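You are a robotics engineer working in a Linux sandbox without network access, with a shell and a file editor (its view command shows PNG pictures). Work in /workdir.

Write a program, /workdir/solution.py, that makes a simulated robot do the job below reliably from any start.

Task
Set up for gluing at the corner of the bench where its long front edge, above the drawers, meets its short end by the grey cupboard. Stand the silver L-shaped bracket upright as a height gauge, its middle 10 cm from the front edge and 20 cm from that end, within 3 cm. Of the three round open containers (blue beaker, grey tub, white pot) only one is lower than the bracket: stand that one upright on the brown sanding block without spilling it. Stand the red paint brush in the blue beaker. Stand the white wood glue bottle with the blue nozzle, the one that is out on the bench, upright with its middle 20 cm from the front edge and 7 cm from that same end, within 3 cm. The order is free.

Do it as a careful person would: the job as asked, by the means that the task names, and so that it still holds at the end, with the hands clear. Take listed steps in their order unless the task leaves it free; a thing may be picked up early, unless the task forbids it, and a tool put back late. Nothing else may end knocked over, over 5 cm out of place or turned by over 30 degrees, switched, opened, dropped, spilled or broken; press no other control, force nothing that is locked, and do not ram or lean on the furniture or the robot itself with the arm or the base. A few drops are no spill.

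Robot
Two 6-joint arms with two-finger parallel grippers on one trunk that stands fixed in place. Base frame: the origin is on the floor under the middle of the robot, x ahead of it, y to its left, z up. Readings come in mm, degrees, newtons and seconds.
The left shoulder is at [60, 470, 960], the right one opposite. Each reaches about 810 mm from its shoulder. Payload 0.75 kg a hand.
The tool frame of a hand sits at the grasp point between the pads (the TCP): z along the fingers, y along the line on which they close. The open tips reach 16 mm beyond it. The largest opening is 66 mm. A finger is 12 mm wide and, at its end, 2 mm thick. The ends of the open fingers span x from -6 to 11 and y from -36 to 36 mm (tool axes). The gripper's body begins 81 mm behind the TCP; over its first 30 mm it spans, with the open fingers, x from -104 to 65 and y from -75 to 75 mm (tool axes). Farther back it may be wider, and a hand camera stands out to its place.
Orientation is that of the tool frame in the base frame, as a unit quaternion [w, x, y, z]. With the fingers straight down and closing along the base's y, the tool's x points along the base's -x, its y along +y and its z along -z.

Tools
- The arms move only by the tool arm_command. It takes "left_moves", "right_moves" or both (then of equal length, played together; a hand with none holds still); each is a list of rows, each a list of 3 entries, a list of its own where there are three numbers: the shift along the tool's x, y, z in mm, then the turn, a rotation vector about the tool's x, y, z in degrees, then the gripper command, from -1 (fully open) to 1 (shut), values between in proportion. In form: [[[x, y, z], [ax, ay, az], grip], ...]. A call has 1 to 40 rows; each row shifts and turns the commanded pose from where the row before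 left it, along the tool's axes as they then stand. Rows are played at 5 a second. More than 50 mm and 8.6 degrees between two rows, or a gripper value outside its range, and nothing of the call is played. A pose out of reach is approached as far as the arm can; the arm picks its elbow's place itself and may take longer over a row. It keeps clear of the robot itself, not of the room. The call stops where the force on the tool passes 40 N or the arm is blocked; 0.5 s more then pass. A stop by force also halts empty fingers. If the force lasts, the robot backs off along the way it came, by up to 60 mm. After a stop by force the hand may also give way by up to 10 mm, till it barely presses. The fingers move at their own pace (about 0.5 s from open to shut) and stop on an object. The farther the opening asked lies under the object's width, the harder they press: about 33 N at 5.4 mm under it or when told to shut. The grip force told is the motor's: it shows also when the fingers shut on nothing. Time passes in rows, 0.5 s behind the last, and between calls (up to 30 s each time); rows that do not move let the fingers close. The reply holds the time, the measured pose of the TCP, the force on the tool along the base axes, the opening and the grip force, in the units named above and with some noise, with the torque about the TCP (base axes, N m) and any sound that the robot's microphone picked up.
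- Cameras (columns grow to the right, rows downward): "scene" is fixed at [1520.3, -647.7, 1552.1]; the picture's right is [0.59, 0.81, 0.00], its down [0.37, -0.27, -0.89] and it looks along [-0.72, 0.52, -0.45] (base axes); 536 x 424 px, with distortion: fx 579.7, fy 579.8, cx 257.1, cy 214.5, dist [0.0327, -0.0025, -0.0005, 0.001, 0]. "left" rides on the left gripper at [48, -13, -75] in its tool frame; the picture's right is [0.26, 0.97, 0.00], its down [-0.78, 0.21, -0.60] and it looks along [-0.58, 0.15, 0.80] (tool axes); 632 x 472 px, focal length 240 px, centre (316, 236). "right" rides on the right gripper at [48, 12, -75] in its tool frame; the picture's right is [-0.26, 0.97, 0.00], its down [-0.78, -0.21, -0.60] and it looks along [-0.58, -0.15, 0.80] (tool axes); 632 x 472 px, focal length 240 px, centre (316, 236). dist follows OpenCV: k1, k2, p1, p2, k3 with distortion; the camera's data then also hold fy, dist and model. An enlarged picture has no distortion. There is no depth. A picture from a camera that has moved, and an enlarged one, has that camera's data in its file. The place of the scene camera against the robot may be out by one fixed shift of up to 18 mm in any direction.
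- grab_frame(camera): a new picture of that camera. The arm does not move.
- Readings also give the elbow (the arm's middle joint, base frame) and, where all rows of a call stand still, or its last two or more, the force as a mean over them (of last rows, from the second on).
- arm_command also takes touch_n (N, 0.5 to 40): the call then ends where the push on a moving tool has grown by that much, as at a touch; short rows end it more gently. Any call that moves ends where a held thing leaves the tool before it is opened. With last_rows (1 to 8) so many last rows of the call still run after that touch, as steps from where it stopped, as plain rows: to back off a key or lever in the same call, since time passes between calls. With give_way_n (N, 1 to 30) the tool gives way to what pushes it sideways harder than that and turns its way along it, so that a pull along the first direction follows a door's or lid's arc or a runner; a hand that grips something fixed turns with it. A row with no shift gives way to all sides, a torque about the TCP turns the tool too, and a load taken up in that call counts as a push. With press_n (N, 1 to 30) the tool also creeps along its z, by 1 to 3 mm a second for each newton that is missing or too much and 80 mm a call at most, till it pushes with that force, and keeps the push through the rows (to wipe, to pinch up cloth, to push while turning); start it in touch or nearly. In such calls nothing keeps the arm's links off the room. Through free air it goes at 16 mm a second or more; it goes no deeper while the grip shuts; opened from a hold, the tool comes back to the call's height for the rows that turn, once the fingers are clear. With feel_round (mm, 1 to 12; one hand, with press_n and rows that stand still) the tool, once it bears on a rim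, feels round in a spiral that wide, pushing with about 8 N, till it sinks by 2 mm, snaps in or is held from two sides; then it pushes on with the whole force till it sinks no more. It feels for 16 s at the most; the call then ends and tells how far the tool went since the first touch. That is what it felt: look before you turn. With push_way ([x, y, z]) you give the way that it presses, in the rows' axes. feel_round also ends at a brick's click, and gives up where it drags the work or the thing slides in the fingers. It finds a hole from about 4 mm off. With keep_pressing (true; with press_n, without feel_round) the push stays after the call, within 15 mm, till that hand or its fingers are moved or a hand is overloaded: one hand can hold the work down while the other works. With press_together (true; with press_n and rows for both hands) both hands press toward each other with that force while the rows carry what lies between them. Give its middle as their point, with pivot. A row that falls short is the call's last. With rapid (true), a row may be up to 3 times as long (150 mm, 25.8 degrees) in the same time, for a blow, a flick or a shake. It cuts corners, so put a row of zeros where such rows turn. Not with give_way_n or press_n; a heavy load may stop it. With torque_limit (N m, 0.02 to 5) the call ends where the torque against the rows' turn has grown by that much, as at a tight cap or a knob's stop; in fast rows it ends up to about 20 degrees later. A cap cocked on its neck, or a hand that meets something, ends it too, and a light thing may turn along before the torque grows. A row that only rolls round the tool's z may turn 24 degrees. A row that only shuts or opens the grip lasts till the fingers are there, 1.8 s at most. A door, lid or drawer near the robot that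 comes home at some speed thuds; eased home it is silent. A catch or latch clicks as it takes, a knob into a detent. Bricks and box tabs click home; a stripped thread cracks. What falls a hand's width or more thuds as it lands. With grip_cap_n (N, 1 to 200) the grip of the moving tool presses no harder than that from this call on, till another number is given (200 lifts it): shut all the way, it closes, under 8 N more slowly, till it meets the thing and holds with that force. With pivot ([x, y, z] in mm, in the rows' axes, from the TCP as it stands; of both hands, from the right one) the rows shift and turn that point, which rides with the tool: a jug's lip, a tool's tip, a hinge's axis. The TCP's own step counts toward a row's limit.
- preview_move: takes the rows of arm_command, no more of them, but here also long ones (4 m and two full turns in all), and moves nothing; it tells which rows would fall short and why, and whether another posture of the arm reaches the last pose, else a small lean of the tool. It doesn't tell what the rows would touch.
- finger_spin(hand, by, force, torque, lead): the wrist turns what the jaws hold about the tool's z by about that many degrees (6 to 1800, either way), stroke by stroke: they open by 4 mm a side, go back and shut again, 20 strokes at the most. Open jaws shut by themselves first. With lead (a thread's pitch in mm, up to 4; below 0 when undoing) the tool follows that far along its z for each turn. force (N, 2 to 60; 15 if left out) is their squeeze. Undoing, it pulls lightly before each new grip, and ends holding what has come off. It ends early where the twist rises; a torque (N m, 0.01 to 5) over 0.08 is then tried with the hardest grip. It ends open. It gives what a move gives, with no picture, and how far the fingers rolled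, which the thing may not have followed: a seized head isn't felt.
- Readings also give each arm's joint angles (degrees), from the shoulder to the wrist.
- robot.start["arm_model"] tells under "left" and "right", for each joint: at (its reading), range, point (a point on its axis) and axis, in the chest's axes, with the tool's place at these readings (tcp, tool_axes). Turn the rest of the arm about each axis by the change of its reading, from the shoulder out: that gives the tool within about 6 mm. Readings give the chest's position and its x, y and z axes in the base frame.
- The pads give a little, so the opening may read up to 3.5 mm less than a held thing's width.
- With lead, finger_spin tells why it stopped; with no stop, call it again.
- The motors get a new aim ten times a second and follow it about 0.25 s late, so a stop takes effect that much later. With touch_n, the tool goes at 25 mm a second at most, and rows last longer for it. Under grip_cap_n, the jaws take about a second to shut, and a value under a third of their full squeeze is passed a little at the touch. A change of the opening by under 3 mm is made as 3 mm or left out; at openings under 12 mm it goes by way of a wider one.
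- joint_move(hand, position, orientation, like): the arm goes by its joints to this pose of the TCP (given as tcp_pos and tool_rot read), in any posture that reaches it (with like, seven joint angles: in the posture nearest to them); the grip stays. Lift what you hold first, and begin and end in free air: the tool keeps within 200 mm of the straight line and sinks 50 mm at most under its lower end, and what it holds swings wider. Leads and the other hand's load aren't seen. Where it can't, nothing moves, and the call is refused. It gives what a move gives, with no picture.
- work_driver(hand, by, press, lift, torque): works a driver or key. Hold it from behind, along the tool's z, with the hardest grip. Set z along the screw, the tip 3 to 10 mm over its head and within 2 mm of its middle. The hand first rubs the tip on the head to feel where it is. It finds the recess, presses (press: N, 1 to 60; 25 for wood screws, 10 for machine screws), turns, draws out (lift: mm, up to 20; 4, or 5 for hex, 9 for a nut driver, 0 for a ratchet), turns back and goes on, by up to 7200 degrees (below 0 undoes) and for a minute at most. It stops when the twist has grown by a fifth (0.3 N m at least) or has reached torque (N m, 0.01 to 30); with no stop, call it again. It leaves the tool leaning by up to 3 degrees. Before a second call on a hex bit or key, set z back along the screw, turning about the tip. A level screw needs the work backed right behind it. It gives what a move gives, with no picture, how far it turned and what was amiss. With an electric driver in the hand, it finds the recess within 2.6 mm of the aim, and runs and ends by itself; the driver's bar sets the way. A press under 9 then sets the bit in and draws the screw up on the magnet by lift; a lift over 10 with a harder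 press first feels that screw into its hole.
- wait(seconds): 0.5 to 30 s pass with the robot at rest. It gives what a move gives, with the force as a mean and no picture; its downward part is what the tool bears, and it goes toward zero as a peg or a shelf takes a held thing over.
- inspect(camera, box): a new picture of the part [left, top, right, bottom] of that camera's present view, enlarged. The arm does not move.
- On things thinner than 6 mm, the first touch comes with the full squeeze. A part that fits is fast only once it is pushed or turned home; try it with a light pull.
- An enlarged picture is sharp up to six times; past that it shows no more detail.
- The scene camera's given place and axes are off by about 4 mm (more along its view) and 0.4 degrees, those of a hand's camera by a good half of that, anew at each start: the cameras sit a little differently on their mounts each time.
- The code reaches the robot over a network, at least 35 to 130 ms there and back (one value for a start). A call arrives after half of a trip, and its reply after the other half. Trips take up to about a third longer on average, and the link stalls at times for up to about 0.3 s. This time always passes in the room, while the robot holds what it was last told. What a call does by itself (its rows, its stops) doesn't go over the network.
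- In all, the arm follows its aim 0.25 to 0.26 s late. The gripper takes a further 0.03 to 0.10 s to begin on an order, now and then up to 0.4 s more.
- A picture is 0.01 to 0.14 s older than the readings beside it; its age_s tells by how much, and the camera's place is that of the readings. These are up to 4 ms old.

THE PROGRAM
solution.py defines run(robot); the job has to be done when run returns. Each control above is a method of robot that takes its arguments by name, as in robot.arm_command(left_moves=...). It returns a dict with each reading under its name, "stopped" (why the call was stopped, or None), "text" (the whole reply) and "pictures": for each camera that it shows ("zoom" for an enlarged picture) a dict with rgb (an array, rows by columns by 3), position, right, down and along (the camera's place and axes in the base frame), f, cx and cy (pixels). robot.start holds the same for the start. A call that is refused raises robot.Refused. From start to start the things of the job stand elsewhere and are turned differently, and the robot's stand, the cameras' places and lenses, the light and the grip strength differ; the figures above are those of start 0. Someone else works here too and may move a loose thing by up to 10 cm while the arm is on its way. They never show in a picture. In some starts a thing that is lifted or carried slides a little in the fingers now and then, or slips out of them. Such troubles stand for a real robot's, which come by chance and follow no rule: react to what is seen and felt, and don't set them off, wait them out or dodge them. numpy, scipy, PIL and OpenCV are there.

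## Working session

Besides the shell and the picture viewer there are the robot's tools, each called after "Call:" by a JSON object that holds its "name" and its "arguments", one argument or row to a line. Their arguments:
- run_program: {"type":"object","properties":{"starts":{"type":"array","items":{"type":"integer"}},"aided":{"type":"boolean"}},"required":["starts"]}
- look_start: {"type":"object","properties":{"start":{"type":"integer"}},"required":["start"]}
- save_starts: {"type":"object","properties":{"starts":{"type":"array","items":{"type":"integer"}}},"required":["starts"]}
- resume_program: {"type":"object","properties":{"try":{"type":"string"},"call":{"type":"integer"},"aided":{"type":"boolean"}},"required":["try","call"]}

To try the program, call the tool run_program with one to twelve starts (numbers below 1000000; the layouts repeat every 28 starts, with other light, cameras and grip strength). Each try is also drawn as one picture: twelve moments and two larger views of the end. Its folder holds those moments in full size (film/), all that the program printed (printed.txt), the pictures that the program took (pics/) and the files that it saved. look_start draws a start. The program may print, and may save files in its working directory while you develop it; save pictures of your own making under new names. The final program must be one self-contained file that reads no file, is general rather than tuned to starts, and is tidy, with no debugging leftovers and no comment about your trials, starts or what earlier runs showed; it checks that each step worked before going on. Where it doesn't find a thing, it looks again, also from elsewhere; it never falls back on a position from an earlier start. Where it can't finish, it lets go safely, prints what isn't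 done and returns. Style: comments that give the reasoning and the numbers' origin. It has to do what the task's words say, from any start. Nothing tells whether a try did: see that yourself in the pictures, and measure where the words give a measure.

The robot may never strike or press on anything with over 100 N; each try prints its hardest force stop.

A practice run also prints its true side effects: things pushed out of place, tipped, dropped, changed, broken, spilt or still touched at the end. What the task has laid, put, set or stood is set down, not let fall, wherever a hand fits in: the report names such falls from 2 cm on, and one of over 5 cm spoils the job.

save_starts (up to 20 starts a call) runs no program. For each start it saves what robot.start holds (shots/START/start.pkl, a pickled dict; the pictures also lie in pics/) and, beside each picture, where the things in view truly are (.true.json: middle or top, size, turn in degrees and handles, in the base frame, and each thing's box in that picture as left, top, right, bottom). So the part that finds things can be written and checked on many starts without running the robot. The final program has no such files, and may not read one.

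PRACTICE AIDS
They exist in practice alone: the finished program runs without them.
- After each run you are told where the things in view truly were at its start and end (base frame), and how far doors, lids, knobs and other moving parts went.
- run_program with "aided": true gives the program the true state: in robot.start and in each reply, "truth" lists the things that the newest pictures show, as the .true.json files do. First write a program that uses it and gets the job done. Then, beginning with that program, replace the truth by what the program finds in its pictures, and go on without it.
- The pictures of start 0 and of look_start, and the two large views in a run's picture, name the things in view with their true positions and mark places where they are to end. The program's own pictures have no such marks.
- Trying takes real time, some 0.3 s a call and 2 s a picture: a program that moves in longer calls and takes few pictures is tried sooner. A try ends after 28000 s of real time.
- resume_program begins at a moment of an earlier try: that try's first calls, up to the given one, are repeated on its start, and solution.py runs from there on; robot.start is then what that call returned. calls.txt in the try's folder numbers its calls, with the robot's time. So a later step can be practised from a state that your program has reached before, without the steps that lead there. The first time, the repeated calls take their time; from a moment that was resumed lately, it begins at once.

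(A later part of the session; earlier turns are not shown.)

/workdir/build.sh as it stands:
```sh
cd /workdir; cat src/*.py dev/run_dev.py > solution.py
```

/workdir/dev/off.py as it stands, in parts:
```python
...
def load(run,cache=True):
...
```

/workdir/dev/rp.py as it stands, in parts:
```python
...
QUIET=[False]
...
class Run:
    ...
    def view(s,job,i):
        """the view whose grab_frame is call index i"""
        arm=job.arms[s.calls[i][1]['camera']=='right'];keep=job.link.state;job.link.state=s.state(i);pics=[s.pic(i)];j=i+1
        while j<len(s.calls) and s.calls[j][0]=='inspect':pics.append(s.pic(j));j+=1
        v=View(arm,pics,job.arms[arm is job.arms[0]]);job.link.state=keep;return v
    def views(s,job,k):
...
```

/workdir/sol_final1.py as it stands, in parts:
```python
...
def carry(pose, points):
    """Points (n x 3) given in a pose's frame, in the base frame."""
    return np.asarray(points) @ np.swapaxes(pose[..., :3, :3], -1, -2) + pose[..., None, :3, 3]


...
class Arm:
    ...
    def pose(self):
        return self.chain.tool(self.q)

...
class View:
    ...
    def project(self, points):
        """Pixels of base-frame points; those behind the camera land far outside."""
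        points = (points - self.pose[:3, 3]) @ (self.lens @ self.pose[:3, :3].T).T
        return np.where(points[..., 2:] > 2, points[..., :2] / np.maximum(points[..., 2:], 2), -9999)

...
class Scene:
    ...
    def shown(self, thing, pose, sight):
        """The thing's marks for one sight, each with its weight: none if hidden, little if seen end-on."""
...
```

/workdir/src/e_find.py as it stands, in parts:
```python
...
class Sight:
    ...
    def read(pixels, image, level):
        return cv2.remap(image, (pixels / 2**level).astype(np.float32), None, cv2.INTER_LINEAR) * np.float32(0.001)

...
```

View /workdir/o.png

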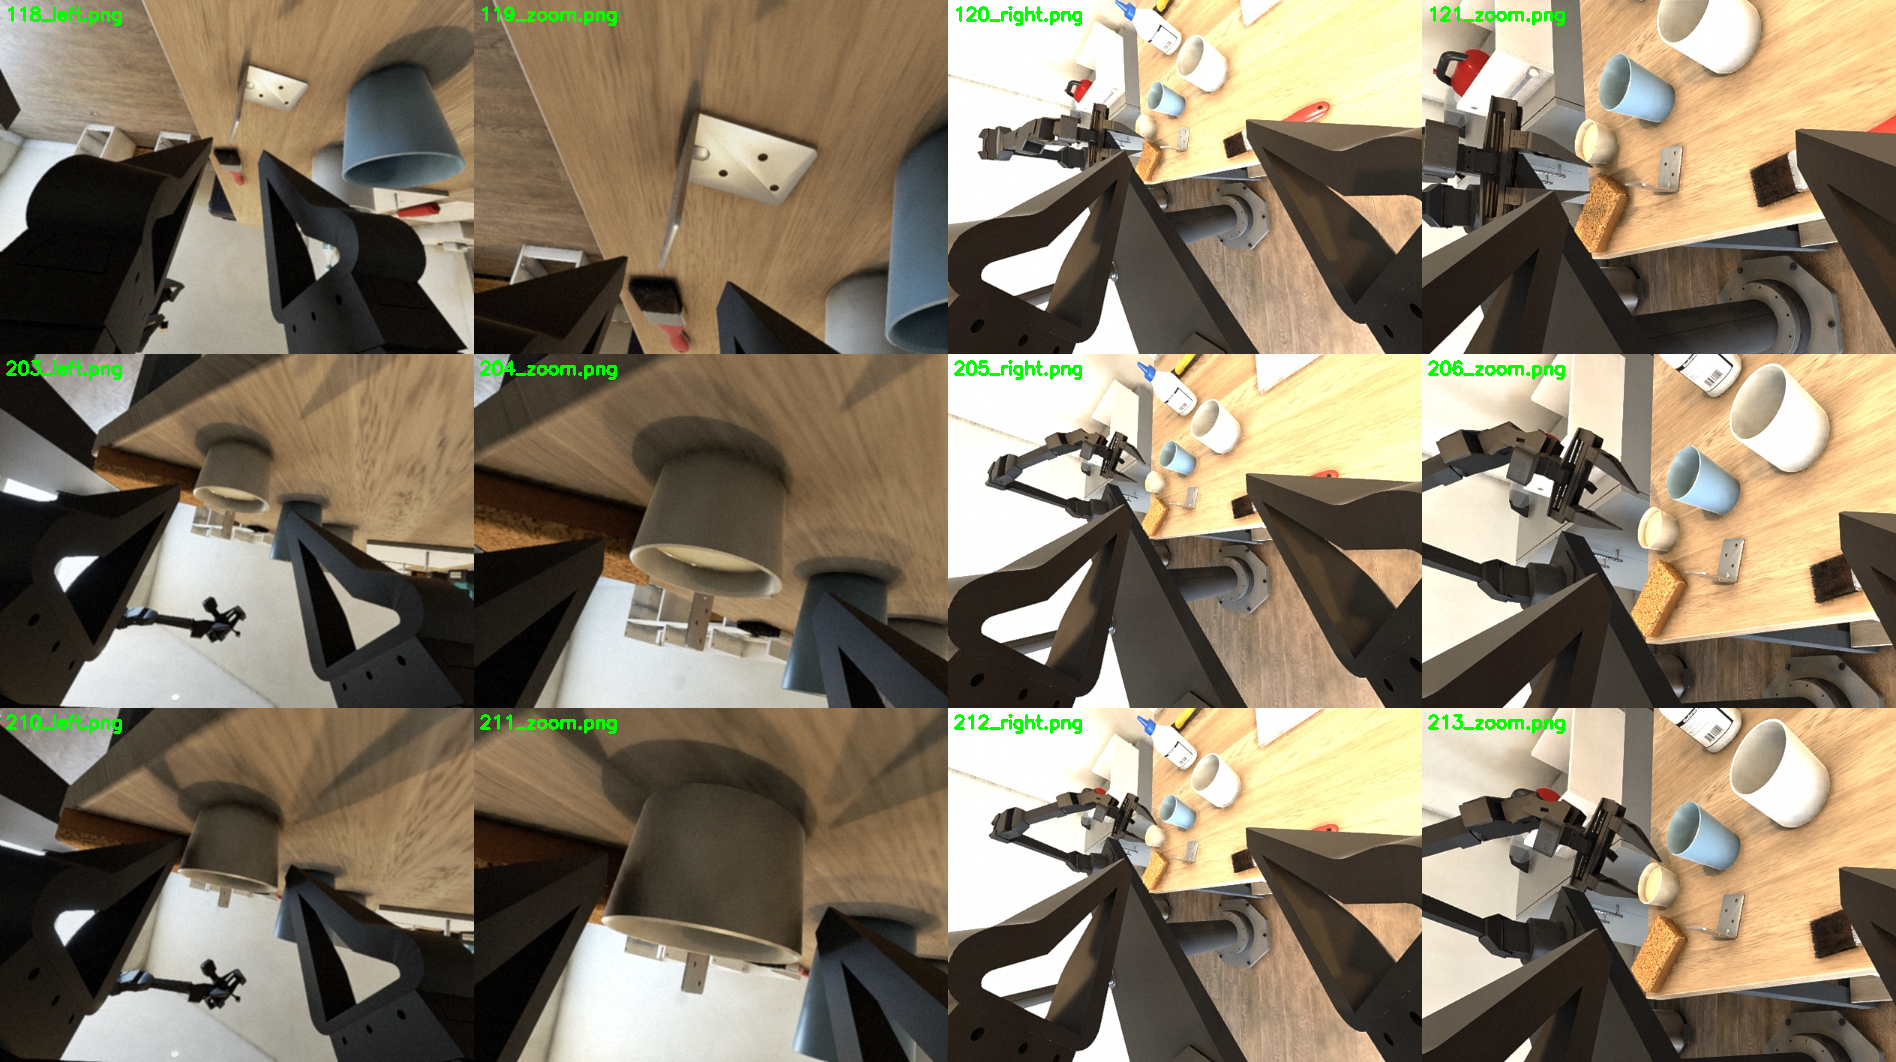

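```bash
cd /workdir; sh build.sh; cat src/d_eyes.py | head -130
```

```text
# ---------------------------------------------------------------- pictures and calibration

class Sheet:
    """A square-on map of a level plane: `size` mm round a middle, `pitch` mm a pixel."""

    def __init__(self, middle, size, pitch):
        self.pitch = pitch
        self.corner = np.asarray(middle[:2], float) - np.divide(size, 2)
        self.shape = tuple(np.broadcast_to(np.divide(size, pitch), 2).astype(int)[::-1])

    def place(self, column, row):
        return self.corner + self.pitch * np.stack([column, row], -1)

    def pixel(self, xy):
        return (np.asarray(xy)[..., :2] - self.corner) / self.pitch

    def distance(self, xy):
        """Each pixel's distance from a place."""
        rows, columns = np.ogrid[:self.shape[0], :self.shape[1]]
        column, row = self.pixel(xy)
        return self.pitch * np.hypot(columns - column, rows - row)


WORK = (560.0, 0.0), (760, 920)  # middle and size of the area that the arms reach over the bench


def blur(image, sigma):
    return cv2.GaussianBlur(image, (0, 0), sigma)


class View:
    """What one hand's camera shows from one place: the whole picture and enlarged parts."""

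    def __init__(self, arm, pictures, other_arm):
        self.arm, self.q, picture = arm, arm.reading(), pictures[0]
        self.other_arm = other_arm.balls()  # it may hide things
        self.told = shift(*picture["position"])
        u, _, v = np.linalg.svd(np.array([picture[k] for k in ("right", "down", "along")]).T)
        self.told[:3, :3] = u @ v
        self.own = np.zeros(6)  # what the arm's errors leave unexplained in this one view
        self.locate()
        self.paste(pictures)

    def locate(self):
        """Work out the camera's true pose; returns its derivative by the arm's twelve errors."""
        chain, error = self.arm.chain, self.arm.error
        self.tool = chain.tool(self.q + error[:6])
        self.pose = self.tool @ np.linalg.solve(chain.tool(self.q), self.told) @ screw(error[6:])
        slope = chain.jacobian(self.q + error[:6])
        slope[:3] += np.radians(np.cross(slope[3:].T, self.pose[:3, 3] - self.tool[:3, 3]).T)
        slope = np.hstack([slope, np.kron(np.eye(2), self.pose[:3, :3])])
        self.pose[:3, :3] = screw(self.own)[:3, :3] @ self.pose[:3, :3]
        self.pose[:3, 3] += self.own[:3]
        return slope

    def paste(self, pictures):
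        """One image of twice the size from all pictures; a fourth layer is 0 on the hand's own fingers."""
        lenses = [np.array([[p["f"], 0, p["cx"] - 0.5], [0, p["f"], p["cy"] - 0.5], [0, 0, 1]]) for p in pictures]
        self.lens = np.array([[2, 0, 0.5], [0, 2, 0.5], [0, 0, 1]]) @ lenses[0]
        size = 2 * pictures[0]["rgb"].shape[1], 2 * pictures[0]["rgb"].shape[0]
        image = cv2.resize(pictures[0]["rgb"], size)
        for lens, picture in zip(lenses[1:], pictures[1:]):
            cv2.warpAffine(picture["rgb"], (self.lens @ np.linalg.inv(lens))[:2], size, image,
                           borderMode=cv2.BORDER_TRANSPARENT)
        seen = np.full(size[::-1], 255, np.uint8)
        for side in (-1, 1):
            # A finger's outline from side views, with about 2 mm to spare.
            corners = [(x * wide, side * (self.arm.opening / 2 + y), z) for x in (-1, 1) for wide, ys, z in (
                (8, (-2, 4), 18), (21, (1, 22), -22), (30, (3, 32), -45), (25, (4, 32), -62)) for y in ys]
            pixels = self.project(carry(self.tool, corners))
            cv2.fillConvexPoly(seen, cv2.convexHull(pixels.astype(np.int32)), 0)
        self.image = np.dstack([image, seen])

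    def project(self, points):
        """Pixels of base-frame points; those behind the camera land far outside."""
        points = (points - self.pose[:3, 3]) @ (self.lens @ self.pose[:3, :3].T).T
        return np.where(points[..., 2:] > 2, points[..., :2] / np.maximum(points[..., 2:], 2), -9999)

    def flatten(self, sheet):
        """The view laid onto the bench top: log colour, and where it is seen."""
        to_camera = np.linalg.inv(self.pose)[:3] @ np.array(
            [[sheet.pitch, 0, sheet.corner[0]], [0, sheet.pitch, sheet.corner[1]], [0, 0, BENCH], [0, 0, 1]])
        laid = cv2.warpPerspective(self.image, self.lens @ to_camera, sheet.shape[::-1],
                                   flags=cv2.INTER_LINEAR | cv2.WARP_INVERSE_MAP)
        rows, columns = np.ogrid[:sheet.shape[0], :sheet.shape[1]]
        seen = (laid[..., 3] == 255) & (to_camera[2, 0] * columns + to_camera[2, 1] * rows + to_camera[2, 2] > 0)
        seen &= sheet.distance(self.pose[:2, 3]) < 2.0 * (self.pose[2, 3] - BENCH)  # flatter is all smear
        return np.log(laid[..., :3].astype(np.float32) + 8), seen

    def read_grain(self):
        """Note the wood's colour in this light, and its grain as a pattern of even contrast."""
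        colour, seen = self.flatten(GRAIN)
        grey, colour = colour.mean(2), blur(colour, 2)
        red, yellow = colour[..., 0] - colour[..., 1], colour[..., 1] - colour[..., 2]
        seen &= colour.mean(2) > 3.7  # darker than 32 of 255 is the black robot
        # Anything beige first, wide enough for every colour cast; then what is near its median.
        beige = seen & (red > 0.08) & (red < 0.45) & (yellow > 0.1) & (yellow < 0.55)
        self.wood = np.median(colour[beige], axis=0) if beige.sum() > 500 else np.log([180.0, 150.0, 110.0])
        usual_red, usual_yellow = -np.diff(self.wood)
        wood = seen & (abs(red - usual_red) < 0.09) & (abs(yellow - usual_yellow) < 0.12)
        wood = cv2.erode(wood.astype(np.uint8), np.ones((7, 7))).astype(np.float32)

        def mean(image, sigma):
            return blur(image * wood, sigma) / (blur(wood, sigma) + 1e-3)

        grain = (mean(grey, 1) - mean(grey, 4)) * wood
        self.grain = (128 + 63 * np.clip(grain / (np.sqrt(mean(grain**2, 8)) + 2e-3), -2, 2)).astype(np.uint8)
        self.on_wood, self.grain_pose = wood > 0, self.pose.copy()

    def meet_bench(self, rays):
        """Where rays (camera frame) meet the bench, and the derivative by the camera's pose."""
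        rays = rays @ self.pose[:3, :3].T
        rays = rays * (BENCH - self.pose[2, 3]) / rays[:, 2:]
        moves = np.concatenate([np.tile(np.eye(3), (len(rays), 1, 1)),
                                np.radians(np.cross(np.eye(3), rays[:, None])).transpose(0, 2, 1)], 2)
        return self.pose[:2, 3] + rays[:, :2], moves[:, :2] - (rays[:, :2] / rays[:, 2:])[..., None] * moves[:, 2:]


GRAIN = Sheet(*WORK, 0.8)  # the grain's streaks are 1 to 2 mm wide


def tie(a, b, reach, step=36):
    """Spots of wood grain that two views share, as rays of each; sought within `reach` mm."""
    half, reach = 24, int(reach / GRAIN.pitch)  # a patch of 38 mm holds enough streaks to be unique
    shared = cv2.blur((a.on_wood & b.on_wood).astype(np.float32), (2 * half, 2 * half))
    edge, found = half + reach, []
    for row in range(edge, GRAIN.shape[0] - edge, step):
        for column in range(edge, GRAIN.shape[1] - edge, step):
```

Call:
{"name": "run_program", "arguments": {
  "starts": [1001,1004],
  "aided": true
}}

```text
start 1001: the program ran to its end; ended at 458 s after 355 calls; force stops 0; side effects: none; picture: runs/024_start1001/film.png
truly, at the start (base frame, mm): angle bracket middle [479.0, 262.0, 880.0], turned -150.0 degrees; workbench top top [1168.0, -246.0, 850.0], turned -135.0 degrees; glue pot middle [433.0, 184.0, 870.0], turned 36.0 degrees; sanding block middle [338.0, 136.0, 865.0], turned -43.0 degrees; paint brush middle [689.0, -127.0, 857.0], turned -143.0 degrees; water beaker middle [566.0, 177.0, 890.0], turned 99.0 degrees; glue bottle middle [609.0, 347.0, 937.0], turned 34.0 degrees; drawer box right wheel middle [416.0, 577.0, 842.0], turned to 0.0 degrees (shut 0.0, open 360.0)
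truly, at the end (base frame, mm): angle bracket middle [462.0, 34.0, 880.0], turned -180.0 degrees; workbench top top [1168.0, -246.0, 850.0], turned -135.0 degrees; glue pot middle [342.0, 134.0, 900.0], turned 17.0 degrees; sanding block middle [338.0, 136.0, 865.0], turned -43.0 degrees; paint brush middle [572.0, 155.0, 936.0], turned 106.0 degrees; water beaker middle [565.0, 177.0, 890.0], turned 99.0 degrees; glue bottle middle [442.0, 201.0, 937.0], turned 2.0 degrees; drawer box right wheel middle [416.0, 577.0, 842.0], turned to 0.0 degrees (shut 0.0, open 360.0); mirror panel middle [931.0, 366.0, 1050.0], turned to 0.0 degrees (shut 0.0, open 50.0)
truly, parts that move: drawer box right wheel turns from 0 (shut) to 360 (open) degrees: 0 at the start, 0 to 0 on the way, 0 at the end; mirror panel turns from 0 (shut) to 50 (open) degrees: 0 at the start, 0 to 0 on the way, 0 at the end; mirror light key slides from 0 (shut) to 3 (open) mm: -0 at the start, -0 to -0 on the way, -0 at the end; left bench drawer slides from 0 (shut) to 380 (open) mm: 0 at the start, 0 to 0 on the way, 0 at the end
Trouble: the pot is no longer seen in its place
done ['bracket', 'pot', 'brush', 'bottle']

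start 1004: the program ran to its end; ended at 319 s after 267 calls; force stops 0; side effects: none; picture: runs/024_start1004/film.png
truly, at the start (base frame, mm): angle bracket middle [494.0, 245.0, 880.0], turned 49.0 degrees; workbench top top [1168.0, -317.0, 850.0], turned -135.0 degrees; glue pot middle [419.0, 118.0, 870.0], turned 50.0 degrees; sanding block middle [334.0, 45.0, 865.0], turned 1.0 degrees; paint brush middle [579.0, -224.0, 857.0], turned 142.0 degrees; water beaker middle [526.0, 38.0, 890.0], turned 149.0 degrees; glue bottle middle [660.0, 169.0, 937.0], turned 141.0 degrees; glue tub middle [629.0, -35.0, 893.0], turned -135.0 degrees
truly, at the end (base frame, mm): angle bracket middle [462.0, -35.0, 880.0], turned 30.0 degrees; workbench top top [1168.0, -317.0, 850.0], turned -135.0 degrees; glue pot middle [337.0, 44.0, 900.0], turned 31.0 degrees; sanding block middle [334.0, 44.0, 865.0], turned 1.0 degrees; paint brush middle [522.0, 14.0, 936.0], turned 77.0 degrees; water beaker middle [527.0, 37.0, 890.0], turned 148.0 degrees; glue bottle middle [443.0, 127.0, 937.0], turned 151.0 degrees; drawer box right wheel middle [416.0, 506.0, 842.0], turned to 0.0 degrees (shut 0.0, open 360.0); glue tub middle [629.0, -35.0, 893.0], turned -135.0 degrees; frontless drawer box middle [424.0, 707.0, 863.0], turned -135.0 degrees
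truly, parts that move: drawer box right wheel turns from 0 (shut) to 360 (open) degrees: 0 at the start, 0 to 0 on the way, 0 at the end; mirror panel turns from 0 (shut) to 50 (open) degrees: 0 at the start, 0 to 0 on the way, 0 at the end; mirror light key slides from 0 (shut) to 3 (open) mm: -0 at the start, -0 to -0 on the way, -0 at the end
Trouble: the bracket has slid in the fingers
done ['bracket', 'pot', 'brush', 'bottle']
```

```bash
cd /workdir; cp sol_final1.py solution.py; grep -n -B14 -A6 'DOUBT' runs/024_start1001/log.txt | cut -c1-170; echo; grep 'fit pot' runs/024_start1004/log.txt | tr '\n' ';' | cut -c1-2500; echo; grep 'fit pot' runs/024_start1001/log.txt | tr '\n' ';' | cut -c1-2500; export OMP_NUM_THREADS=1 OPENBLAS_NUM_THREADS=1; python dev/rp.py 024_start1001 | head -30
```

```text
63-96 147s    fit block [0.64 0.92] [0.71]
64-96 147s    fit bottle [0.65 0.88] [0.63]
65-96 147s    fit tub [0.82 0.94] [1.02]
66-96 147s    fit brush [0.73 0.82] [1.23]
67-96 147s    fit pot [0.62 0.69] [0.25]
68-98 151s   down [ 0.4 -1.2  1.1] [2.2, -1.2, 6.6]
69-104 155s    fit beaker [0.81 0.96] [0.79]
70-104 155s    fit block [0.64 0.93] [0.72]
71-104 155s    fit bottle [0.66 0.85] [0.63]
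72-104 155s    fit tub [0.72 0.93] [1.15]
73-104 155s    fit brush [0.71 0.95] [0.98]
74-104 155s    fit pot [0.21 0.35] [0.5]
75-104 155s    fit pot [0.21 0.35] [0.5]
76-104 155s    fit pot [0.24 0.34] [0.51]
77:104 155s    DOUBT pot
78-104 155s TROUBLE Trouble the pot is no longer seen in its place
79-170 253s    fit beaker [0.66 0.85] [7.75]
80-170 253s    fit block [0.48 0.84] [6.14]
81-170 253s    fit bottle [0.58 0.83] [6.09]
82-170 253s    fit tub [0.71 0.86] [7.07]
83-170 253s    fit brush [0.69 0.89] [8.96]

65 88s    fit pot [0.7 0.7] [6.16];69 88s    fit pot [0.67 0.57] [1.46];75 123s    fit pot [0.56 0.48] [1.39];80 126s    fit pot [0.54 0.35] [1.23];85 129s    fit pot [0.5 0.2] [0.99];92 133s    fit pot [0.53 0.38] [1.32];102 144s    fit pot [0.26 0.4 ] [0.39];111 153s    fit pot [0.6  0.29] [0.54];117 163s    fit pot [0.66 0.55] [1.46];123 173s    fit pot [0.61 0.36] [1.35];128 175s    fit pot [0.66 0.1 ] [1.06];133 178s    fit pot [0.63 0.1 ] [0.85];140 182s    fit pot [0.37 0.29] [0.77];140 182s    fit pot [0.16 0.7 ] [0.85];145 188s    fit pot [0.77 0.7 ] [0.3];145 188s    fit pot [0.84 0.7 ] [0.3];154 197s    fit pot [0.74 0.45] [1.03];159 206s    fit pot [0.68 0.65] [1.11];165 217s    fit pot [0.77 0.88] [0.73];170 220s    fit pot [0.77 0.88] [0.73];175 223s    fit pot [0.78 0.88] [0.73];183 228s    fit pot [0.77 0.87] [0.73];188 240s    fit pot [0.79 0.92] [0.73];192 242s    fit pot [0.79 0.92] [0.73];202 257s    fit pot [0.76 0.88] [0.73];209 268s    fit pot [0.63 0.46] [1.33];216 278s    fit pot [0.66 0.1 ] [0.59];222 282s    fit pot [0.64 0.1 ] [0.59];227 285s    fit pot [0.66 0.1 ] [0.59];234 289s    fit pot [0.66 0.1 ] [0.59];239 296s    fit pot [0.66 0.29] [0.6];249 307s    fit pot [0.65 0.1 ] [0.6];255 317s    fit pot [0.69 0.51] [1.33];259 317s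    fit pot [0.72 0.51] [1.33];263 317s    fit pot [0.69 0.51] [1.33];267 317s    fit pot [0.7 0.5] [1.33];

65 92s    fit pot [0.73 0.99] [5.63];69 92s    fit pot [0.72 0.97] [1.38];75 128s    fit pot [0.7  0.96] [1.34];80 130s    fit pot [0.72 0.95] [1.15];85 134s    fit pot [0.71 0.94] [0.94];91 138s    fit pot [0.68 0.91] [1.25];96 147s    fit pot [0.62 0.69] [0.25];104 155s    fit pot [0.21 0.35] [0.5];104 155s    fit pot [0.21 0.35] [0.5];104 155s    fit pot [0.24 0.34] [0.51];170 253s    fit pot [0.69 0.99] [4.68];174 253s    fit pot [0.73 0.96] [1.06];180 266s    fit pot [0.67 0.96] [1.34];185 268s    fit pot [0.72 0.92] [1.01];190 272s    fit pot [0.75 0.86] [0.84];197 277s    fit pot [0.82 0.91] [0.76];197 277s    fit pot [0.82 0.91] [0.76];202 282s    fit pot [0.76 0.89] [0.63];202 282s    fit pot [0.7  0.91] [0.65];211 291s    fit pot [0.76 0.97] [1.24];216 300s    fit pot [0.76 0.98] [1.34];222 312s    fit pot [0.78 0.97] [0.75];227 315s    fit pot [0.78 0.97] [0.75];234 320s    fit pot [0.77 0.95] [0.75];243 327s    fit pot [0.76 0.96] [0.75];249 336s    fit pot [0.83 0.97] [0.75];255 344s    fit pot [0.23 0.46] [0.09];260 347s    fit pot [0.  0.7] [0.];265 350s    fit pot [0.  0.7] [0.];272 357s    fit pot [0.  0.7] [0.];280 383s    fit pot [0.8  0.95] [0.57];285 385s    fit pot [0.82 0.96] [0.57];295 401s    fit pot [0.8  0.95] [0.58];301 410s    fit pot [0.74 0.97] [1.35];307 420s    fit pot [0.8  0.95] [0.6];312 422s    fit pot [0.8  0.95] [0.6];317 426s    fit pot [0.8  0.95] [0.6];324 430s    fit pot [0.81 0.95] [0.6];329 438s    fit pot [0.79 0.95] [0.6];337 446s    fit pot [0.77 0.95] [0.72];343 455s    fit pot [0.81 0.98] [1.33];347 455s    fit pot [0.8  0.98] [1.33];351 455s    fit pot [0.78 0.98] [1.34];355 455s    fit pot [0.8  0.98] [1.34];
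0 find_all 65 None [None, None]
1 look 65 bracket [None, None]
2 look 71 bracket [None, None]
3 look 76 bracket [None, None]
4 look 81 bracket [None, None]
5 look 87 bracket ['bracket', None]
6 look 92 bracket ['bracket', None]
7 look 100 bracket [None, None]
8 find_all 170 None [None, None]
9 look 170 pot [None, None]
10 look 176 pot [None, None]
11 look 181 pot [None, None]
12 look 186 pot [None, None]
13 look 193 pot ['pot', None]
14 look 198 block ['pot', None]
15 look 207 pot [None, None]
16 look 212 brush [None, None]
17 look 218 brush [None, None]
18 look 223 brush [None, None]
19 look 230 brush [None, None]
20 look 239 brush [None, 'brush']
21 look 245 brush [None, 'brush']
22 look 251 brush [None, 'brush']
23 look 256 brush [None, 'brush']
24 look 261 brush [None, 'brush']
25 look 268 brush ['brush', None]
26 look 277 beaker ['brush', None]
27 look 282 beaker ['brush', None]
28 look 291 brush [None, None]
29 look 297 bottle [None, None]
```

```bash
cd /workdir; export OMP_NUM_THREADS=1 OPENBLAS_NUM_THREADS=1; python dev/rp.py 024_start1001 6 7 | tail -12; cat > dev/tones2.py <<'EOF'
exec(open('/workdir/dev/rp.py').read().split("if __name__")[0])
QUIET[0]=True
if os.environ.get('P'):exec(open(os.environ['P']).read())
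name=sys.argv[1]
for run in sys.argv[2:]:
    r=Run(run)
    for k,L in enumerate(r.looks[:-1]):
        if L['kind']!='look':continue
        job=r.job(k);t=job.things[name]
        out=[]
        for s in map(Sight,r.views(job,k)):
            for (m,w),c in zip(job.scene.shown(t,t.pose,s)[1:],t.patches):
                if (w>.5).sum()>3:
                    pts=carry(t.pose[None],m[w>.5,:3]);px=s.view.project(pts)[0].round().astype(int)
                    out.append('%s %s n%d %s rgb%s'%(s.view.arm.side[0],c,(w>.5).sum(),np.median(s.read(s.view.project(pts),s.tones,1)[0,:,:3],0).round(3),np.median(s.view.image[px[:,1],px[:,0],:3],0).astype(int)))
        print(k,*out,sep=' | ')
    print([ (np.exp(a.wood)-8).round() for a in job.arms])
EOF
python dev/tones2.py pot 024_start1004
```

```text
   fit brush [0.73 0.82] [1.23]
   fit pot [0.62 0.69] [0.25]
   fit beaker [0.81 0.96] [0.79]
   fit block [0.64 0.93] [0.72]
   fit bottle [0.66 0.85] [0.63]
   fit tub [0.72 0.93] [1.15]
   fit brush [0.71 0.95] [0.98]
   fit pot [0.21 0.35] [0.5]
   fit pot [0.21 0.35] [0.5]
   fit pot [0.24 0.34] [0.51]
   DOUBT pot
!! the pot is no longer seen in its place
1 | l cream n17 [-0.12 -0.03  0.38] rgb[194 177 132] | r cream n12 [-0.21 -0.1   0.25] rgb[255 254 208]
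2 | l cream n13 [-0.13 -0.03  0.34] rgb[187 169 126] | r cream n12 [-0.21 -0.15  0.27] rgb[254 254 215]
3 | l cream n9 [-0.13 -0.05  0.46] rgb[208 191 144] | r cream n12 [-0.21 -0.14  0.27] rgb[255 254 213]
4 | r cream n12 [-0.21 -0.13  0.26] rgb[254 254 206]
5 | l cream n10 [-0.14 -0.05  0.44] rgb[203 187 145] | r cream n12 [-0.21 -0.11  0.25] rgb[255 255 206]
6 | r cream n5 [-0.2  -0.01  0.22] rgb[255 254 184]
7 | r cream n5 [-0.21 -0.05  0.24] rgb[255 255 195]
8 | r cream n10 [-0.19 -0.02  0.21] rgb[255 252 182]
9 | l cream n17 [-0.12 -0.03  0.4 ] rgb[197 180 135] | r cream n12 [-0.21 -0.17  0.27] rgb[255 254 219]
10 | l cream n6 [-0.12 -0.03  0.29] rgb[180 161 118] | r cream n12 [-0.21 -0.06  0.24] rgb[255 255 198]
11 | r cream n12 [-0.21 -0.1   0.25] rgb[254 254 205]
12 | r cream n12 [-0.21 -0.11  0.26] rgb[255 255 206]
13 | r cream n12 [-0.2  -0.    0.22] rgb[255 255 183]
14
15 | l cream n4 [-0.12 -0.03  0.34] rgb[186 169 126] | r cream n6 [-0.21 -0.19  0.28] rgb[255 255 221]
16 | l cream n14 [-0.12 -0.04  0.42] rgb[203 184 135] | r cream n6 [-0.21 -0.28  0.32] rgb[255 255 247]
17 | l cream n14 [-0.12 -0.05  0.43] rgb[202 185 139]
18 | l cream n14 [-0.12 -0.04  0.24] rgb[170 154 114]
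19 | l cream n14 [-0.12 -0.05  0.41] rgb[201 183 140]
20 | l cream n14 [-0.12 -0.05  0.39] rgb[195 177 135]
21 | l cream n14 [-0.11 -0.03  0.31] rgb[183 163 125]
22 | l cream n14 [-0.11 -0.03  0.3 ] rgb[181 163 119]
23 | l cream n14 [-0.12 -0.05  0.43] rgb[205 187 139]
24 | l cream n14 [-0.13 -0.05  0.4 ] rgb[196 180 140] | r cream n12 [-0.21 -0.23  0.3 ] rgb[254 255 230]
25 | r cream n12 [-0.21 -0.12  0.26] rgb[255 255 206]
26 | r cream n12 [-0.21 -0.13  0.26] rgb[255 255 212]
27 | r cream n12 [-0.21 -0.1   0.25] rgb[255 255 206]
28 | r cream n12 [-0.21 -0.11  0.26] rgb[255 255 207]
29 | r cream n12 [-0.21 -0.09  0.25] rgb[255 255 202]
30 | r cream n12 [-0.21 -0.16  0.27] rgb[255 255 218]
31 | l cream n14 [-0.12 -0.04  0.44] rgb[205 186 141] | r cream n12 [-0.21 -0.17  0.28] rgb[255 255 217]
32 | l cream n14 [-0.12 -0.04  0.37] rgb[193 175 128] | r cream n12 [-0.2  -0.06  0.24] rgb[255 254 194]
33 | l cream n14 [-0.12 -0.04  0.32] rgb[187 168 126] | r cream n12 [-0.21 -0.16  0.27] rgb[255 255 216]
[array([143., 114.,  82.], dtype=float32), array([234., 188., 135.], dtype=float32)]
```

View /workdir/o.png

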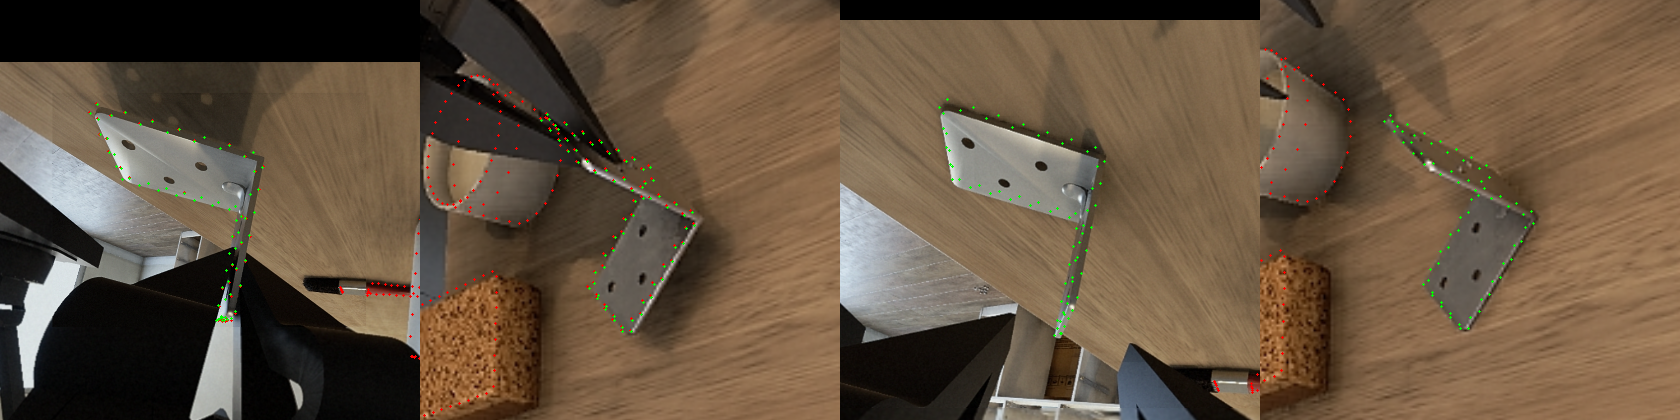

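```bash
cd /workdir; export OMP_NUM_THREADS=1 OPENBLAS_NUM_THREADS=1; python - <<'EOF'
import pickle,glob,numpy as np
W={}
for f in sorted(glob.glob('runs/0*/calls.pkl')):
    try:
        d=pickle.load(open(f,'rb'));L=d[2]
        W[f.split('start')[1].split('/')[0]]=[np.exp(a['wood'])-8 for a in L[0]['arms']]
    except Exception as e: pass
print(len(W))
print(sorted((int(w[0]),k+'lr'[i]) for k,v in W.items() for i,w in enumerate(v)))
EOF
python dev/tones2.py pot 024_start1001 | head -9; cat dev/pb.sh dev/pb.py dev/pbs.py; cat dev/t8.py dev/t8s.py
```

```text
57
[(100, '46l'), (112, '47l'), (117, '2r'), (120, '11r'), (120, '23l'), (121, '2l'), (122, '1001l'), (122, '4l'), (122, '59r'), (122, '60r'), (123, '48r'), (125, '19l'), (125, '40l'), (125, '52r'), (126, '0r'), (126, '44l'), (127, '14r'), (127, '15l'), (127, '20l'), (127, '36l'), (127, '53r'), (127, '58r'), (129, '62l'), (130, '46r'), (130, '52l'), (130, '59l'), (131, '17l'), (131, '45r'), (131, '56l'), (132, '32r'), (132, '5l'), (132, '5r'), (133, '16r'), (133, '26r'), (133, '54l'), (134, '19r'), (134, '21l'), (134, '24r'), (134, '26l'), (134, '32l'), (134, '40r'), (135, '16l'), (135, '25l'), (135, '62r'), (136, '36r'), (136, '47r'), (137, '17r'), (137, '22l'), (137, '4r'), (138, '0l'), (138, '24l'), (138, '41l'), (138, '43l'), (138, '45l'), (139, '12l'), (140, '20r'), (140, '21r'), (140, '41r'), (140, '60l'), (141, '43r'), (142, '1004l'), (143, '13l'), (143, '13r'), (143, '23r'), (143, '25r'), (144, '1001r'), (144, '27r'), (144, '42l'), (144, '56r'), (144, '61r'), (145, '14l'), (145, '15r'), (147, '27l'), (147, '28l'), (147, '48l'), (147, '49l'), (147, '55l'), (147, '63l'), (147, '63r'), (148, '18l'), (148, '53l'), (149, '54r'), (149, '9r'), (151, '28r'), (151, '44r'), (151, '51l'), (151, '58l'), (151, '8r'),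 (153, '10l'), (153, '42r'), (153, '57l'), (154, '50r'), (154, '8l'), (155, '3r'), (155, '55r'), (156, '61l'), (156, '7r'), (157, '12r'), (157, '18r'), (158, '1l'), (161, '10r'), (163, '9l'), (165, '50l'), (166, '51r'), (167, '3l'), (167, '49r'), (167, '57r'), (168, '7l'), (171, '6r'), (174, '11l'), (175, '1r'), (176, '6l'), (178, '22r'), (233, '1004r')]
1 | l cream n19 [-0.09 -0.01  0.41] rgb[176 159 119] | r cream n11 [-0.07  0.03  0.2 ] rgb[173 144 103]
2 | l cream n7 [-0.08 -0.01  0.29] rgb[156 143 106] | r cream n11 [-0.08  0.02  0.26] rgb[177 149 107]
3 | r cream n11 [-0.08  0.02  0.34] rgb[194 166 118]
4 | r cream n11 [-0.07  0.02  0.3 ] rgb[193 161 114]
5 | r cream n11 [-0.07  0.03  0.21] rgb[173 147 105]
6
7 | r cream n6 [-0.12 -0.05 -0.16] rgb[108  94  74]
9 | l cream n11 [-0.09 -0.01  0.41] rgb[176 162 121] | r cream n11 [-0.07  0.02  0.28] rgb[184 154 110]
10 | l cream n6 [-0.08 -0.01  0.32] rgb[164 147 112] | r cream n11 [-0.07  0.02  0.29] rgb[191 158 112]
# sh dev/pb.sh THING TAG  (env P)
cd /workdir; export OMP_NUM_THREADS=1 OPENBLAS_NUM_THREADS=1
R=$(cd runs; for d in 017* 020* 021* 022* 023* 024*; do [ -f $d/calls.pkl ] && echo $d; done)
python dev/pb.py $1 /tmp/pb_$1_$2_a.pkl $(echo "$R" | awk 'NR%2') & python dev/pb.py $1 /tmp/pb_$1_$2_b.pkl $(echo "$R" | awk 'NR%2==0'); wait
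python dev/pbs.py $1 $2
# benchmark of close looks: python dev/pb.py THING OUT RUN... ; env P = patch file
exec(open('/workdir/dev/rp.py').read().split("if __name__")[0])
QUIET[0]=True
if os.environ.get('P'):exec(open(os.environ['P']).read())
name=sys.argv[1];res=[];H=dict(pot=20,bottle=87,bracket=30,brush=6.5,block=15,beaker=40)[name]
def mid(p):return carry(p,[(0,0,H)])[0]
FITS=[];rf=Scene.refit
def refit(s,t,*a,**k):
    f=rf(s,t,*a,**k)
    if t.name==name:FITS.append(f)
    return f
Scene.refit=refit
for run in sys.argv[3:]:
    r=Run(run);L=r.looks[1];t0=r.truth(L['call']);
    A=np.array([L['poses'][n][:2,3] for n in('pot','beaker','block','bottle','bracket','brush')]);B=np.array([t0[NAMES[n]]['centre'][:2] for n in('pot','beaker','block','bottle','bracket','brush')])
    M=cv2.estimateAffinePartial2D(B.astype(np.float32),A.astype(np.float32),method=cv2.LMEDS)[0]
    for k,L in enumerate(r.looks):
        held=any(a['held']==name for a in L['arms'])
        if L['kind']!='look' or not(held or L['focus']==name and min(np.linalg.norm(r.state(L['call'])[s+'_tcp_pos']-mid(L['poses'][name])) for s in('left','right'))<110):continue
        c=np.array(r.truth(L['call']+4)[NAMES[name]]['centre'],float);c[:2]=M@[*c[:2],1]
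        job=r.job(k);t=job.things[name]
        for o in job.things.values():o.lost=o is not t
        before=mid(t.pose);FITS.clear();msg=''
        try:job.scene.look(job.things[L['focus']])
        except Trouble as e:msg=str(e)
        res.append(dict(run=run,k=k,held=held,before=before-c,after=mid(t.pose)-c,fit=mid(FITS[0].pose)-c,merit=FITS[0].merit,seen=FITS[0].seen,msg=msg,fits=[(mid(f.pose)-c,f.merit,f.seen) for f in FITS]))
pickle.dump(res,open(sys.argv[2],'wb'))
import pickle,sys,numpy as np
np.set_printoptions(suppress=True,precision=1,linewidth=200)
res=sum((pickle.load(open('/tmp/pb_%s_%s_%s.pkl'%(sys.argv[1],sys.argv[2],s),'rb')) for s in'ab'),[]);n=np.linalg.norm
for held in(False,True):
    R=[r for r in res if r['held']==held]
    print('held' if held else 'free',len(R),*['%s %s'%(k,np.percentile([n(r[k]) for r in R],[50,90,100])) for k in('before','fit','after')],'merit',100*np.percentile([r['merit'] for r in R],[0,10,50]),'mean fit',np.mean([r['fit'] for r in R],0))
for r in sorted(res,key=lambda r:r['run']):
    if r['msg'] or n(r['after'])>8 or n(r['fit'])>9:print(r['run'],r['k'],'H' if r['held'] else '-',r['before'].round(),r['after'].round(),r['msg'][4:26],*['%.0f:%.2f/%.1f'%(n(e),m,s) for e,m,s in r['fits'][:3]])
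# replay find_all of runs:  run[:look]
exec(open('/workdir/dev/rp.py').read().split("if __name__")[0])
QUIET[0]=True;ims=[];FITS=[];rf=Scene.refit
def refit(*a,**k):FITS.append(rf(*a,**k));return FITS[-1]
Scene.refit=refit
for a in sys.argv[1:]:
    run,_,k=a.partition(':');r=Run(run);ks=[i for i,L in enumerate(r.looks) if L['kind']=='find_all'];k=ks[int(k or 0)]
    job=r.job(k);views=r.views(job,k);sights=[Sight(v) for v in views];sc=job.scene
    if sc.bench is None:sc.bench=next(L['bench'] for L in r.looks if L['bench'] is not None)
    tr=r.truth(r.looks[k]['call']);out=[]
    for t in job.things.values():
        if any(a.held is t for a in job.arms):continue
        t0=time.time();FITS.clear();f=sc.seek(t,sights);t.pose=f.pose if f else None
        e=np.linalg.norm(t.pose[:2,3]-tr[NAMES[t.name]]['centre'][:2]) if f and NAMES[t.name] in tr else -1
        sec=max([g.merit for g in FITS if g.seen>1.5 and (not f or np.linalg.norm((g.pose-f.pose)[:3,3])>25)],default=0)
        out.append('(%.2f)'%sec+'%s %s %.0fs'%(t.name[:3],'%.2f/%.0f e%.0f%s'%(f.merit,f.seen,e,'' if f.pose[2,2]>.9999 else ' up%s'%f.pose[2,:3].round(2)) if f else None,time.time()-t0))
    print(a," | ".join(o for o in out if "-q" not in os.environ.get("Q","") or "None" in o or float(o[1:5])>.3 or float(o.split()[1].split("/")[0])<.5 or float(o.split()[2][1:])>11),flush=True)
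import re,sys,collections,numpy as np
D=collections.defaultdict(list)
for l in sys.stdin:
    if 'None' in l:print(l)
    for a,n,m,s,e,t in re.findall(r'\(([\d.]+)\)(\w+) ([\d.]+)/(\d+) e(-?\d+).*? (\d+)s',l):D[n].append([float(x) for x in(a,m,e,t)])
for n,v in D.items():
    v=np.array(v);print(n,len(v),'second max %.2f merit min %.2f med %.2f err max %d time max %d'%(v[:,0].max(),v[:,1].min(),np.median(v[:,1]),v[:,2].max(),v[:,3].max()))
```

Call:
{"name": "save_starts", "arguments": {
  "starts": [2000,2001,2002,2003,2004,2005,2006,2007,2008,2009,2010,2011,2012,2013,2014,2015,2016,2017,2018,2019]
}}

```text
shots/2000: start.pkl, pics/000_scene.true.json, pics/000_right.true.json, pics/000_left.true.json
shots/2001: start.pkl, pics/000_scene.true.json, pics/000_right.true.json, pics/000_left.true.json
shots/2002: start.pkl, pics/000_scene.true.json, pics/000_right.true.json, pics/000_left.true.json
shots/2003: start.pkl, pics/000_scene.true.json, pics/000_right.true.json, pics/000_left.true.json
shots/2004: start.pkl, pics/000_scene.true.json, pics/000_right.true.json, pics/000_left.true.json
shots/2005: start.pkl, pics/000_scene.true.json, pics/000_right.true.json, pics/000_left.true.json
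shots/2006: start.pkl, pics/000_scene.true.json, pics/000_right.true.json, pics/000_left.true.json
shots/2007: start.pkl, pics/000_scene.true.json, pics/000_right.true.json, pics/000_left.true.json
shots/2008: start.pkl, pics/000_scene.true.json, pics/000_right.true.json, pics/000_left.true.json
shots/2009: start.pkl, pics/000_scene.true.json, pics/000_right.true.json, pics/000_left.true.json
shots/2010: start.pkl, pics/000_scene.true.json, pics/000_right.true.json, pics/000_left.true.json
shots/2011: start.pkl, pics/000_scene.true.json, pics/000_right.true.json, pics/000_left.true.json
shots/2012: start.pkl, pics/000_scene.true.json, pics/000_right.true.json, pics/000_left.true.json
shots/2013: start.pkl, pics/000_scene.true.json, pics/000_right.true.json, pics/000_left.true.json
shots/2014: start.pkl, pics/000_scene.true.json, pics/000_right.true.json, pics/000_left.true.json
shots/2015: start.pkl, pics/000_scene.true.json, pics/000_right.true.json, pics/000_left.true.json
shots/2016: start.pkl, pics/000_scene.true.json, pics/000_right.true.json, pics/000_left.true.json
shots/2017: start.pkl, pics/000_scene.true.json, pics/000_right.true.json, pics/000_left.true.json
shots/2018: start.pkl, pics/000_scene.true.json, pics/000_right.true.json, pics/000_left.true.json
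shots/2019: start.pkl, pics/000_scene.true.json, pics/000_right.true.json, pics/000_left.true.json
```

```bash
cd /workdir; python - <<'EOF'
import cv2,numpy as np,glob
ims=[]
for s in range(1000,1010):
    for c in('left','right'):
        im=cv2.resize(cv2.imread(f'runs/023_start{s}/pics/000_{c}.png'),(316,236));cv2.putText(im,f'{s}{c[0]}',(5,20),0,.6,(0,255,0),2);ims.append(im)
cv2.imwrite('o.png',np.vstack([np.hstack(ims[i:i+5]) for i in range(0,20,5)]))
EOF
```

```text
(no output)
```

View /workdir/o.png

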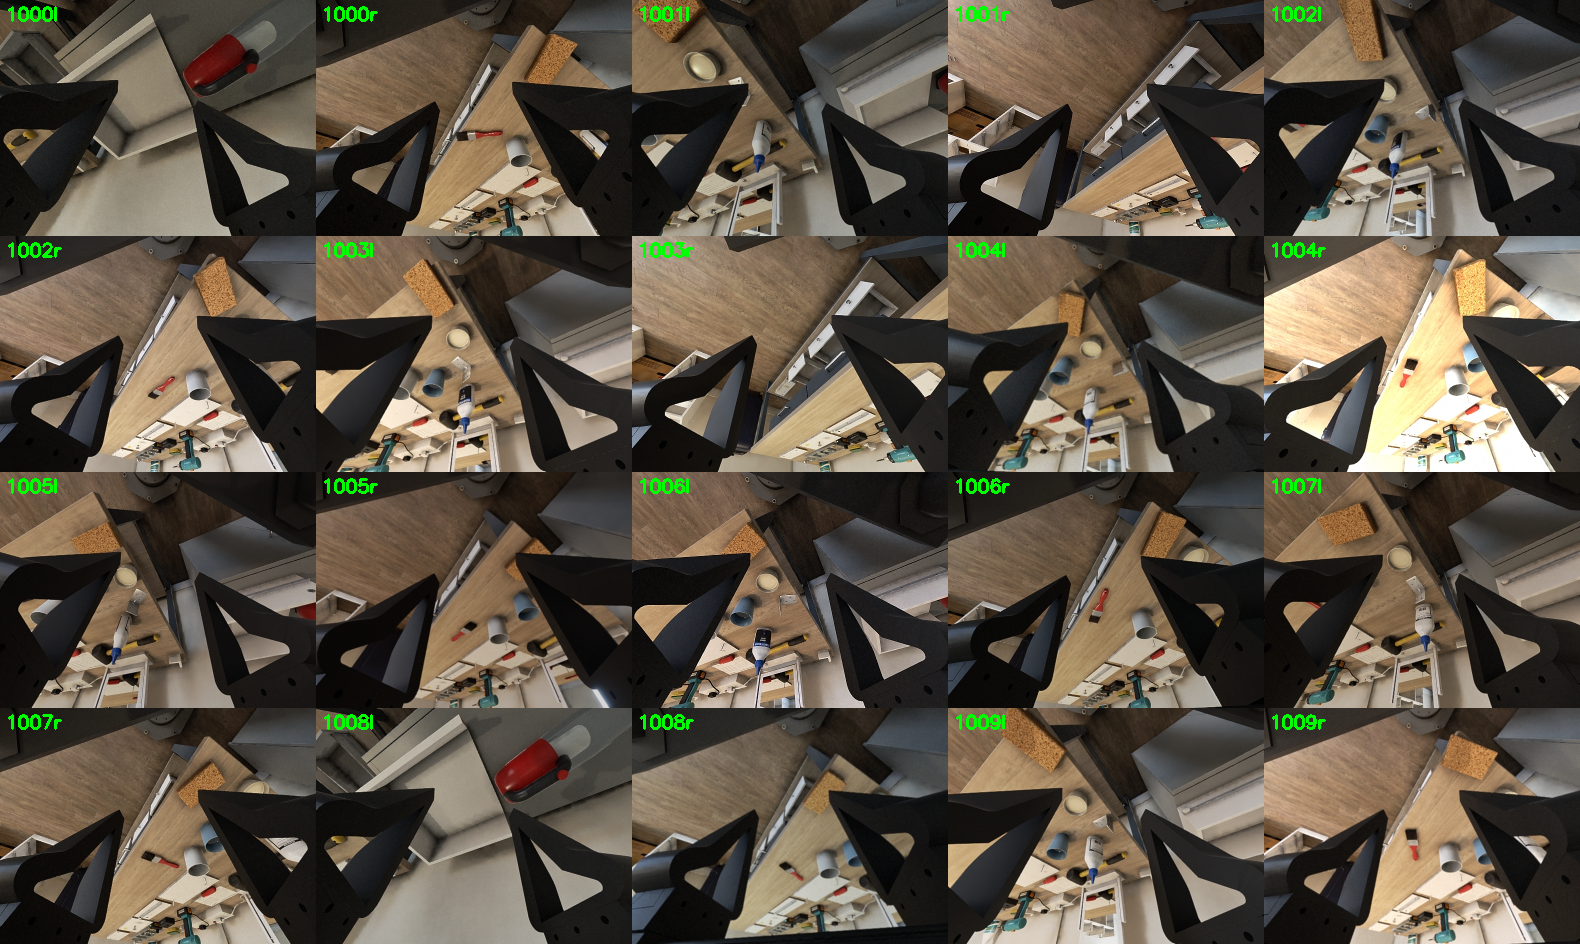

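Call:
{"name": "save_starts", "arguments": {
  "starts": [2020,2021,2022,2023,2024,2025,2026,2027,2028,2029,2030,2031,2032,2033,2034,2035,2036,2037,2038,2039]
}}

```text
shots/2020: start.pkl, pics/000_scene.true.json, pics/000_right.true.json, pics/000_left.true.json
shots/2021: start.pkl, pics/000_scene.true.json, pics/000_right.true.json, pics/000_left.true.json
shots/2022: start.pkl, pics/000_scene.true.json, pics/000_right.true.json, pics/000_left.true.json
shots/2023: start.pkl, pics/000_scene.true.json, pics/000_right.true.json, pics/000_left.true.json
shots/2024: start.pkl, pics/000_scene.true.json, pics/000_right.true.json, pics/000_left.true.json
shots/2025: start.pkl, pics/000_scene.true.json, pics/000_right.true.json, pics/000_left.true.json
shots/2026: start.pkl, pics/000_scene.true.json, pics/000_right.true.json, pics/000_left.true.json
shots/2027: start.pkl, pics/000_scene.true.json, pics/000_right.true.json, pics/000_left.true.json
shots/2028: start.pkl, pics/000_scene.true.json, pics/000_right.true.json, pics/000_left.true.json
shots/2029: start.pkl, pics/000_scene.true.json, pics/000_right.true.json, pics/000_left.true.json
shots/2030: start.pkl, pics/000_scene.true.json, pics/000_right.true.json, pics/000_left.true.json
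shots/2031: start.pkl, pics/000_scene.true.json, pics/000_right.true.json, pics/000_left.true.json
shots/2032: start.pkl, pics/000_scene.true.json, pics/000_right.true.json, pics/000_left.true.json
shots/2033: start.pkl, pics/000_scene.true.json, pics/000_right.true.json, pics/000_left.true.json
shots/2034: start.pkl, pics/000_scene.true.json, pics/000_right.true.json, pics/000_left.true.json
shots/2035: start.pkl, pics/000_scene.true.json, pics/000_right.true.json, pics/000_left.true.json
shots/2036: start.pkl, pics/000_scene.true.json, pics/000_right.true.json, pics/000_left.true.json
shots/2037: start.pkl, pics/000_scene.true.json, pics/000_right.true.json, pics/000_left.true.json
shots/2038: start.pkl, pics/000_scene.true.json, pics/000_right.true.json, pics/000_left.true.json
shots/2039: start.pkl, pics/000_scene.true.json, pics/000_right.true.json, pics/000_left.true.json
```

Call:
{"name": "save_starts", "arguments": {
  "starts": [2040,2041,2042,2043,2044,2045,2046,2047,2048,2049,2050,2051,2052,2053,2054,2055,2056,2057,2058,2059]
}}

```text
shots/2040: start.pkl, pics/000_scene.true.json, pics/000_right.true.json, pics/000_left.true.json
shots/2041: start.pkl, pics/000_scene.true.json, pics/000_right.true.json, pics/000_left.true.json
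shots/2042: start.pkl, pics/000_scene.true.json, pics/000_right.true.json, pics/000_left.true.json
shots/2043: start.pkl, pics/000_scene.true.json, pics/000_right.true.json, pics/000_left.true.json
shots/2044: start.pkl, pics/000_scene.true.json, pics/000_right.true.json, pics/000_left.true.json
shots/2045: start.pkl, pics/000_scene.true.json, pics/000_right.true.json, pics/000_left.true.json
shots/2046: start.pkl, pics/000_scene.true.json, pics/000_right.true.json, pics/000_left.true.json
shots/2047: start.pkl, pics/000_scene.true.json, pics/000_right.true.json, pics/000_left.true.json
shots/2048: start.pkl, pics/000_scene.true.json, pics/000_right.true.json, pics/000_left.true.json
shots/2049: start.pkl, pics/000_scene.true.json, pics/000_right.true.json, pics/000_left.true.json
shots/2050: start.pkl, pics/000_scene.true.json, pics/000_right.true.json, pics/000_left.true.json
shots/2051: start.pkl, pics/000_scene.true.json, pics/000_right.true.json, pics/000_left.true.json
shots/2052: start.pkl, pics/000_scene.true.json, pics/000_right.true.json, pics/000_left.true.json
shots/2053: start.pkl, pics/000_scene.true.json, pics/000_right.true.json, pics/000_left.true.json
shots/2054: start.pkl, pics/000_scene.true.json, pics/000_right.true.json, pics/000_left.true.json
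shots/2055: start.pkl, pics/000_scene.true.json, pics/000_right.true.json, pics/000_left.true.json
shots/2056: start.pkl, pics/000_scene.true.json, pics/000_right.true.json, pics/000_left.true.json
shots/2057: start.pkl, pics/000_scene.true.json, pics/000_right.true.json, pics/000_left.true.json
shots/2058: start.pkl, pics/000_scene.true.json, pics/000_right.true.json, pics/000_left.true.json
shots/2059: start.pkl, pics/000_scene.true.json, pics/000_right.true.json, pics/000_left.true.json
```

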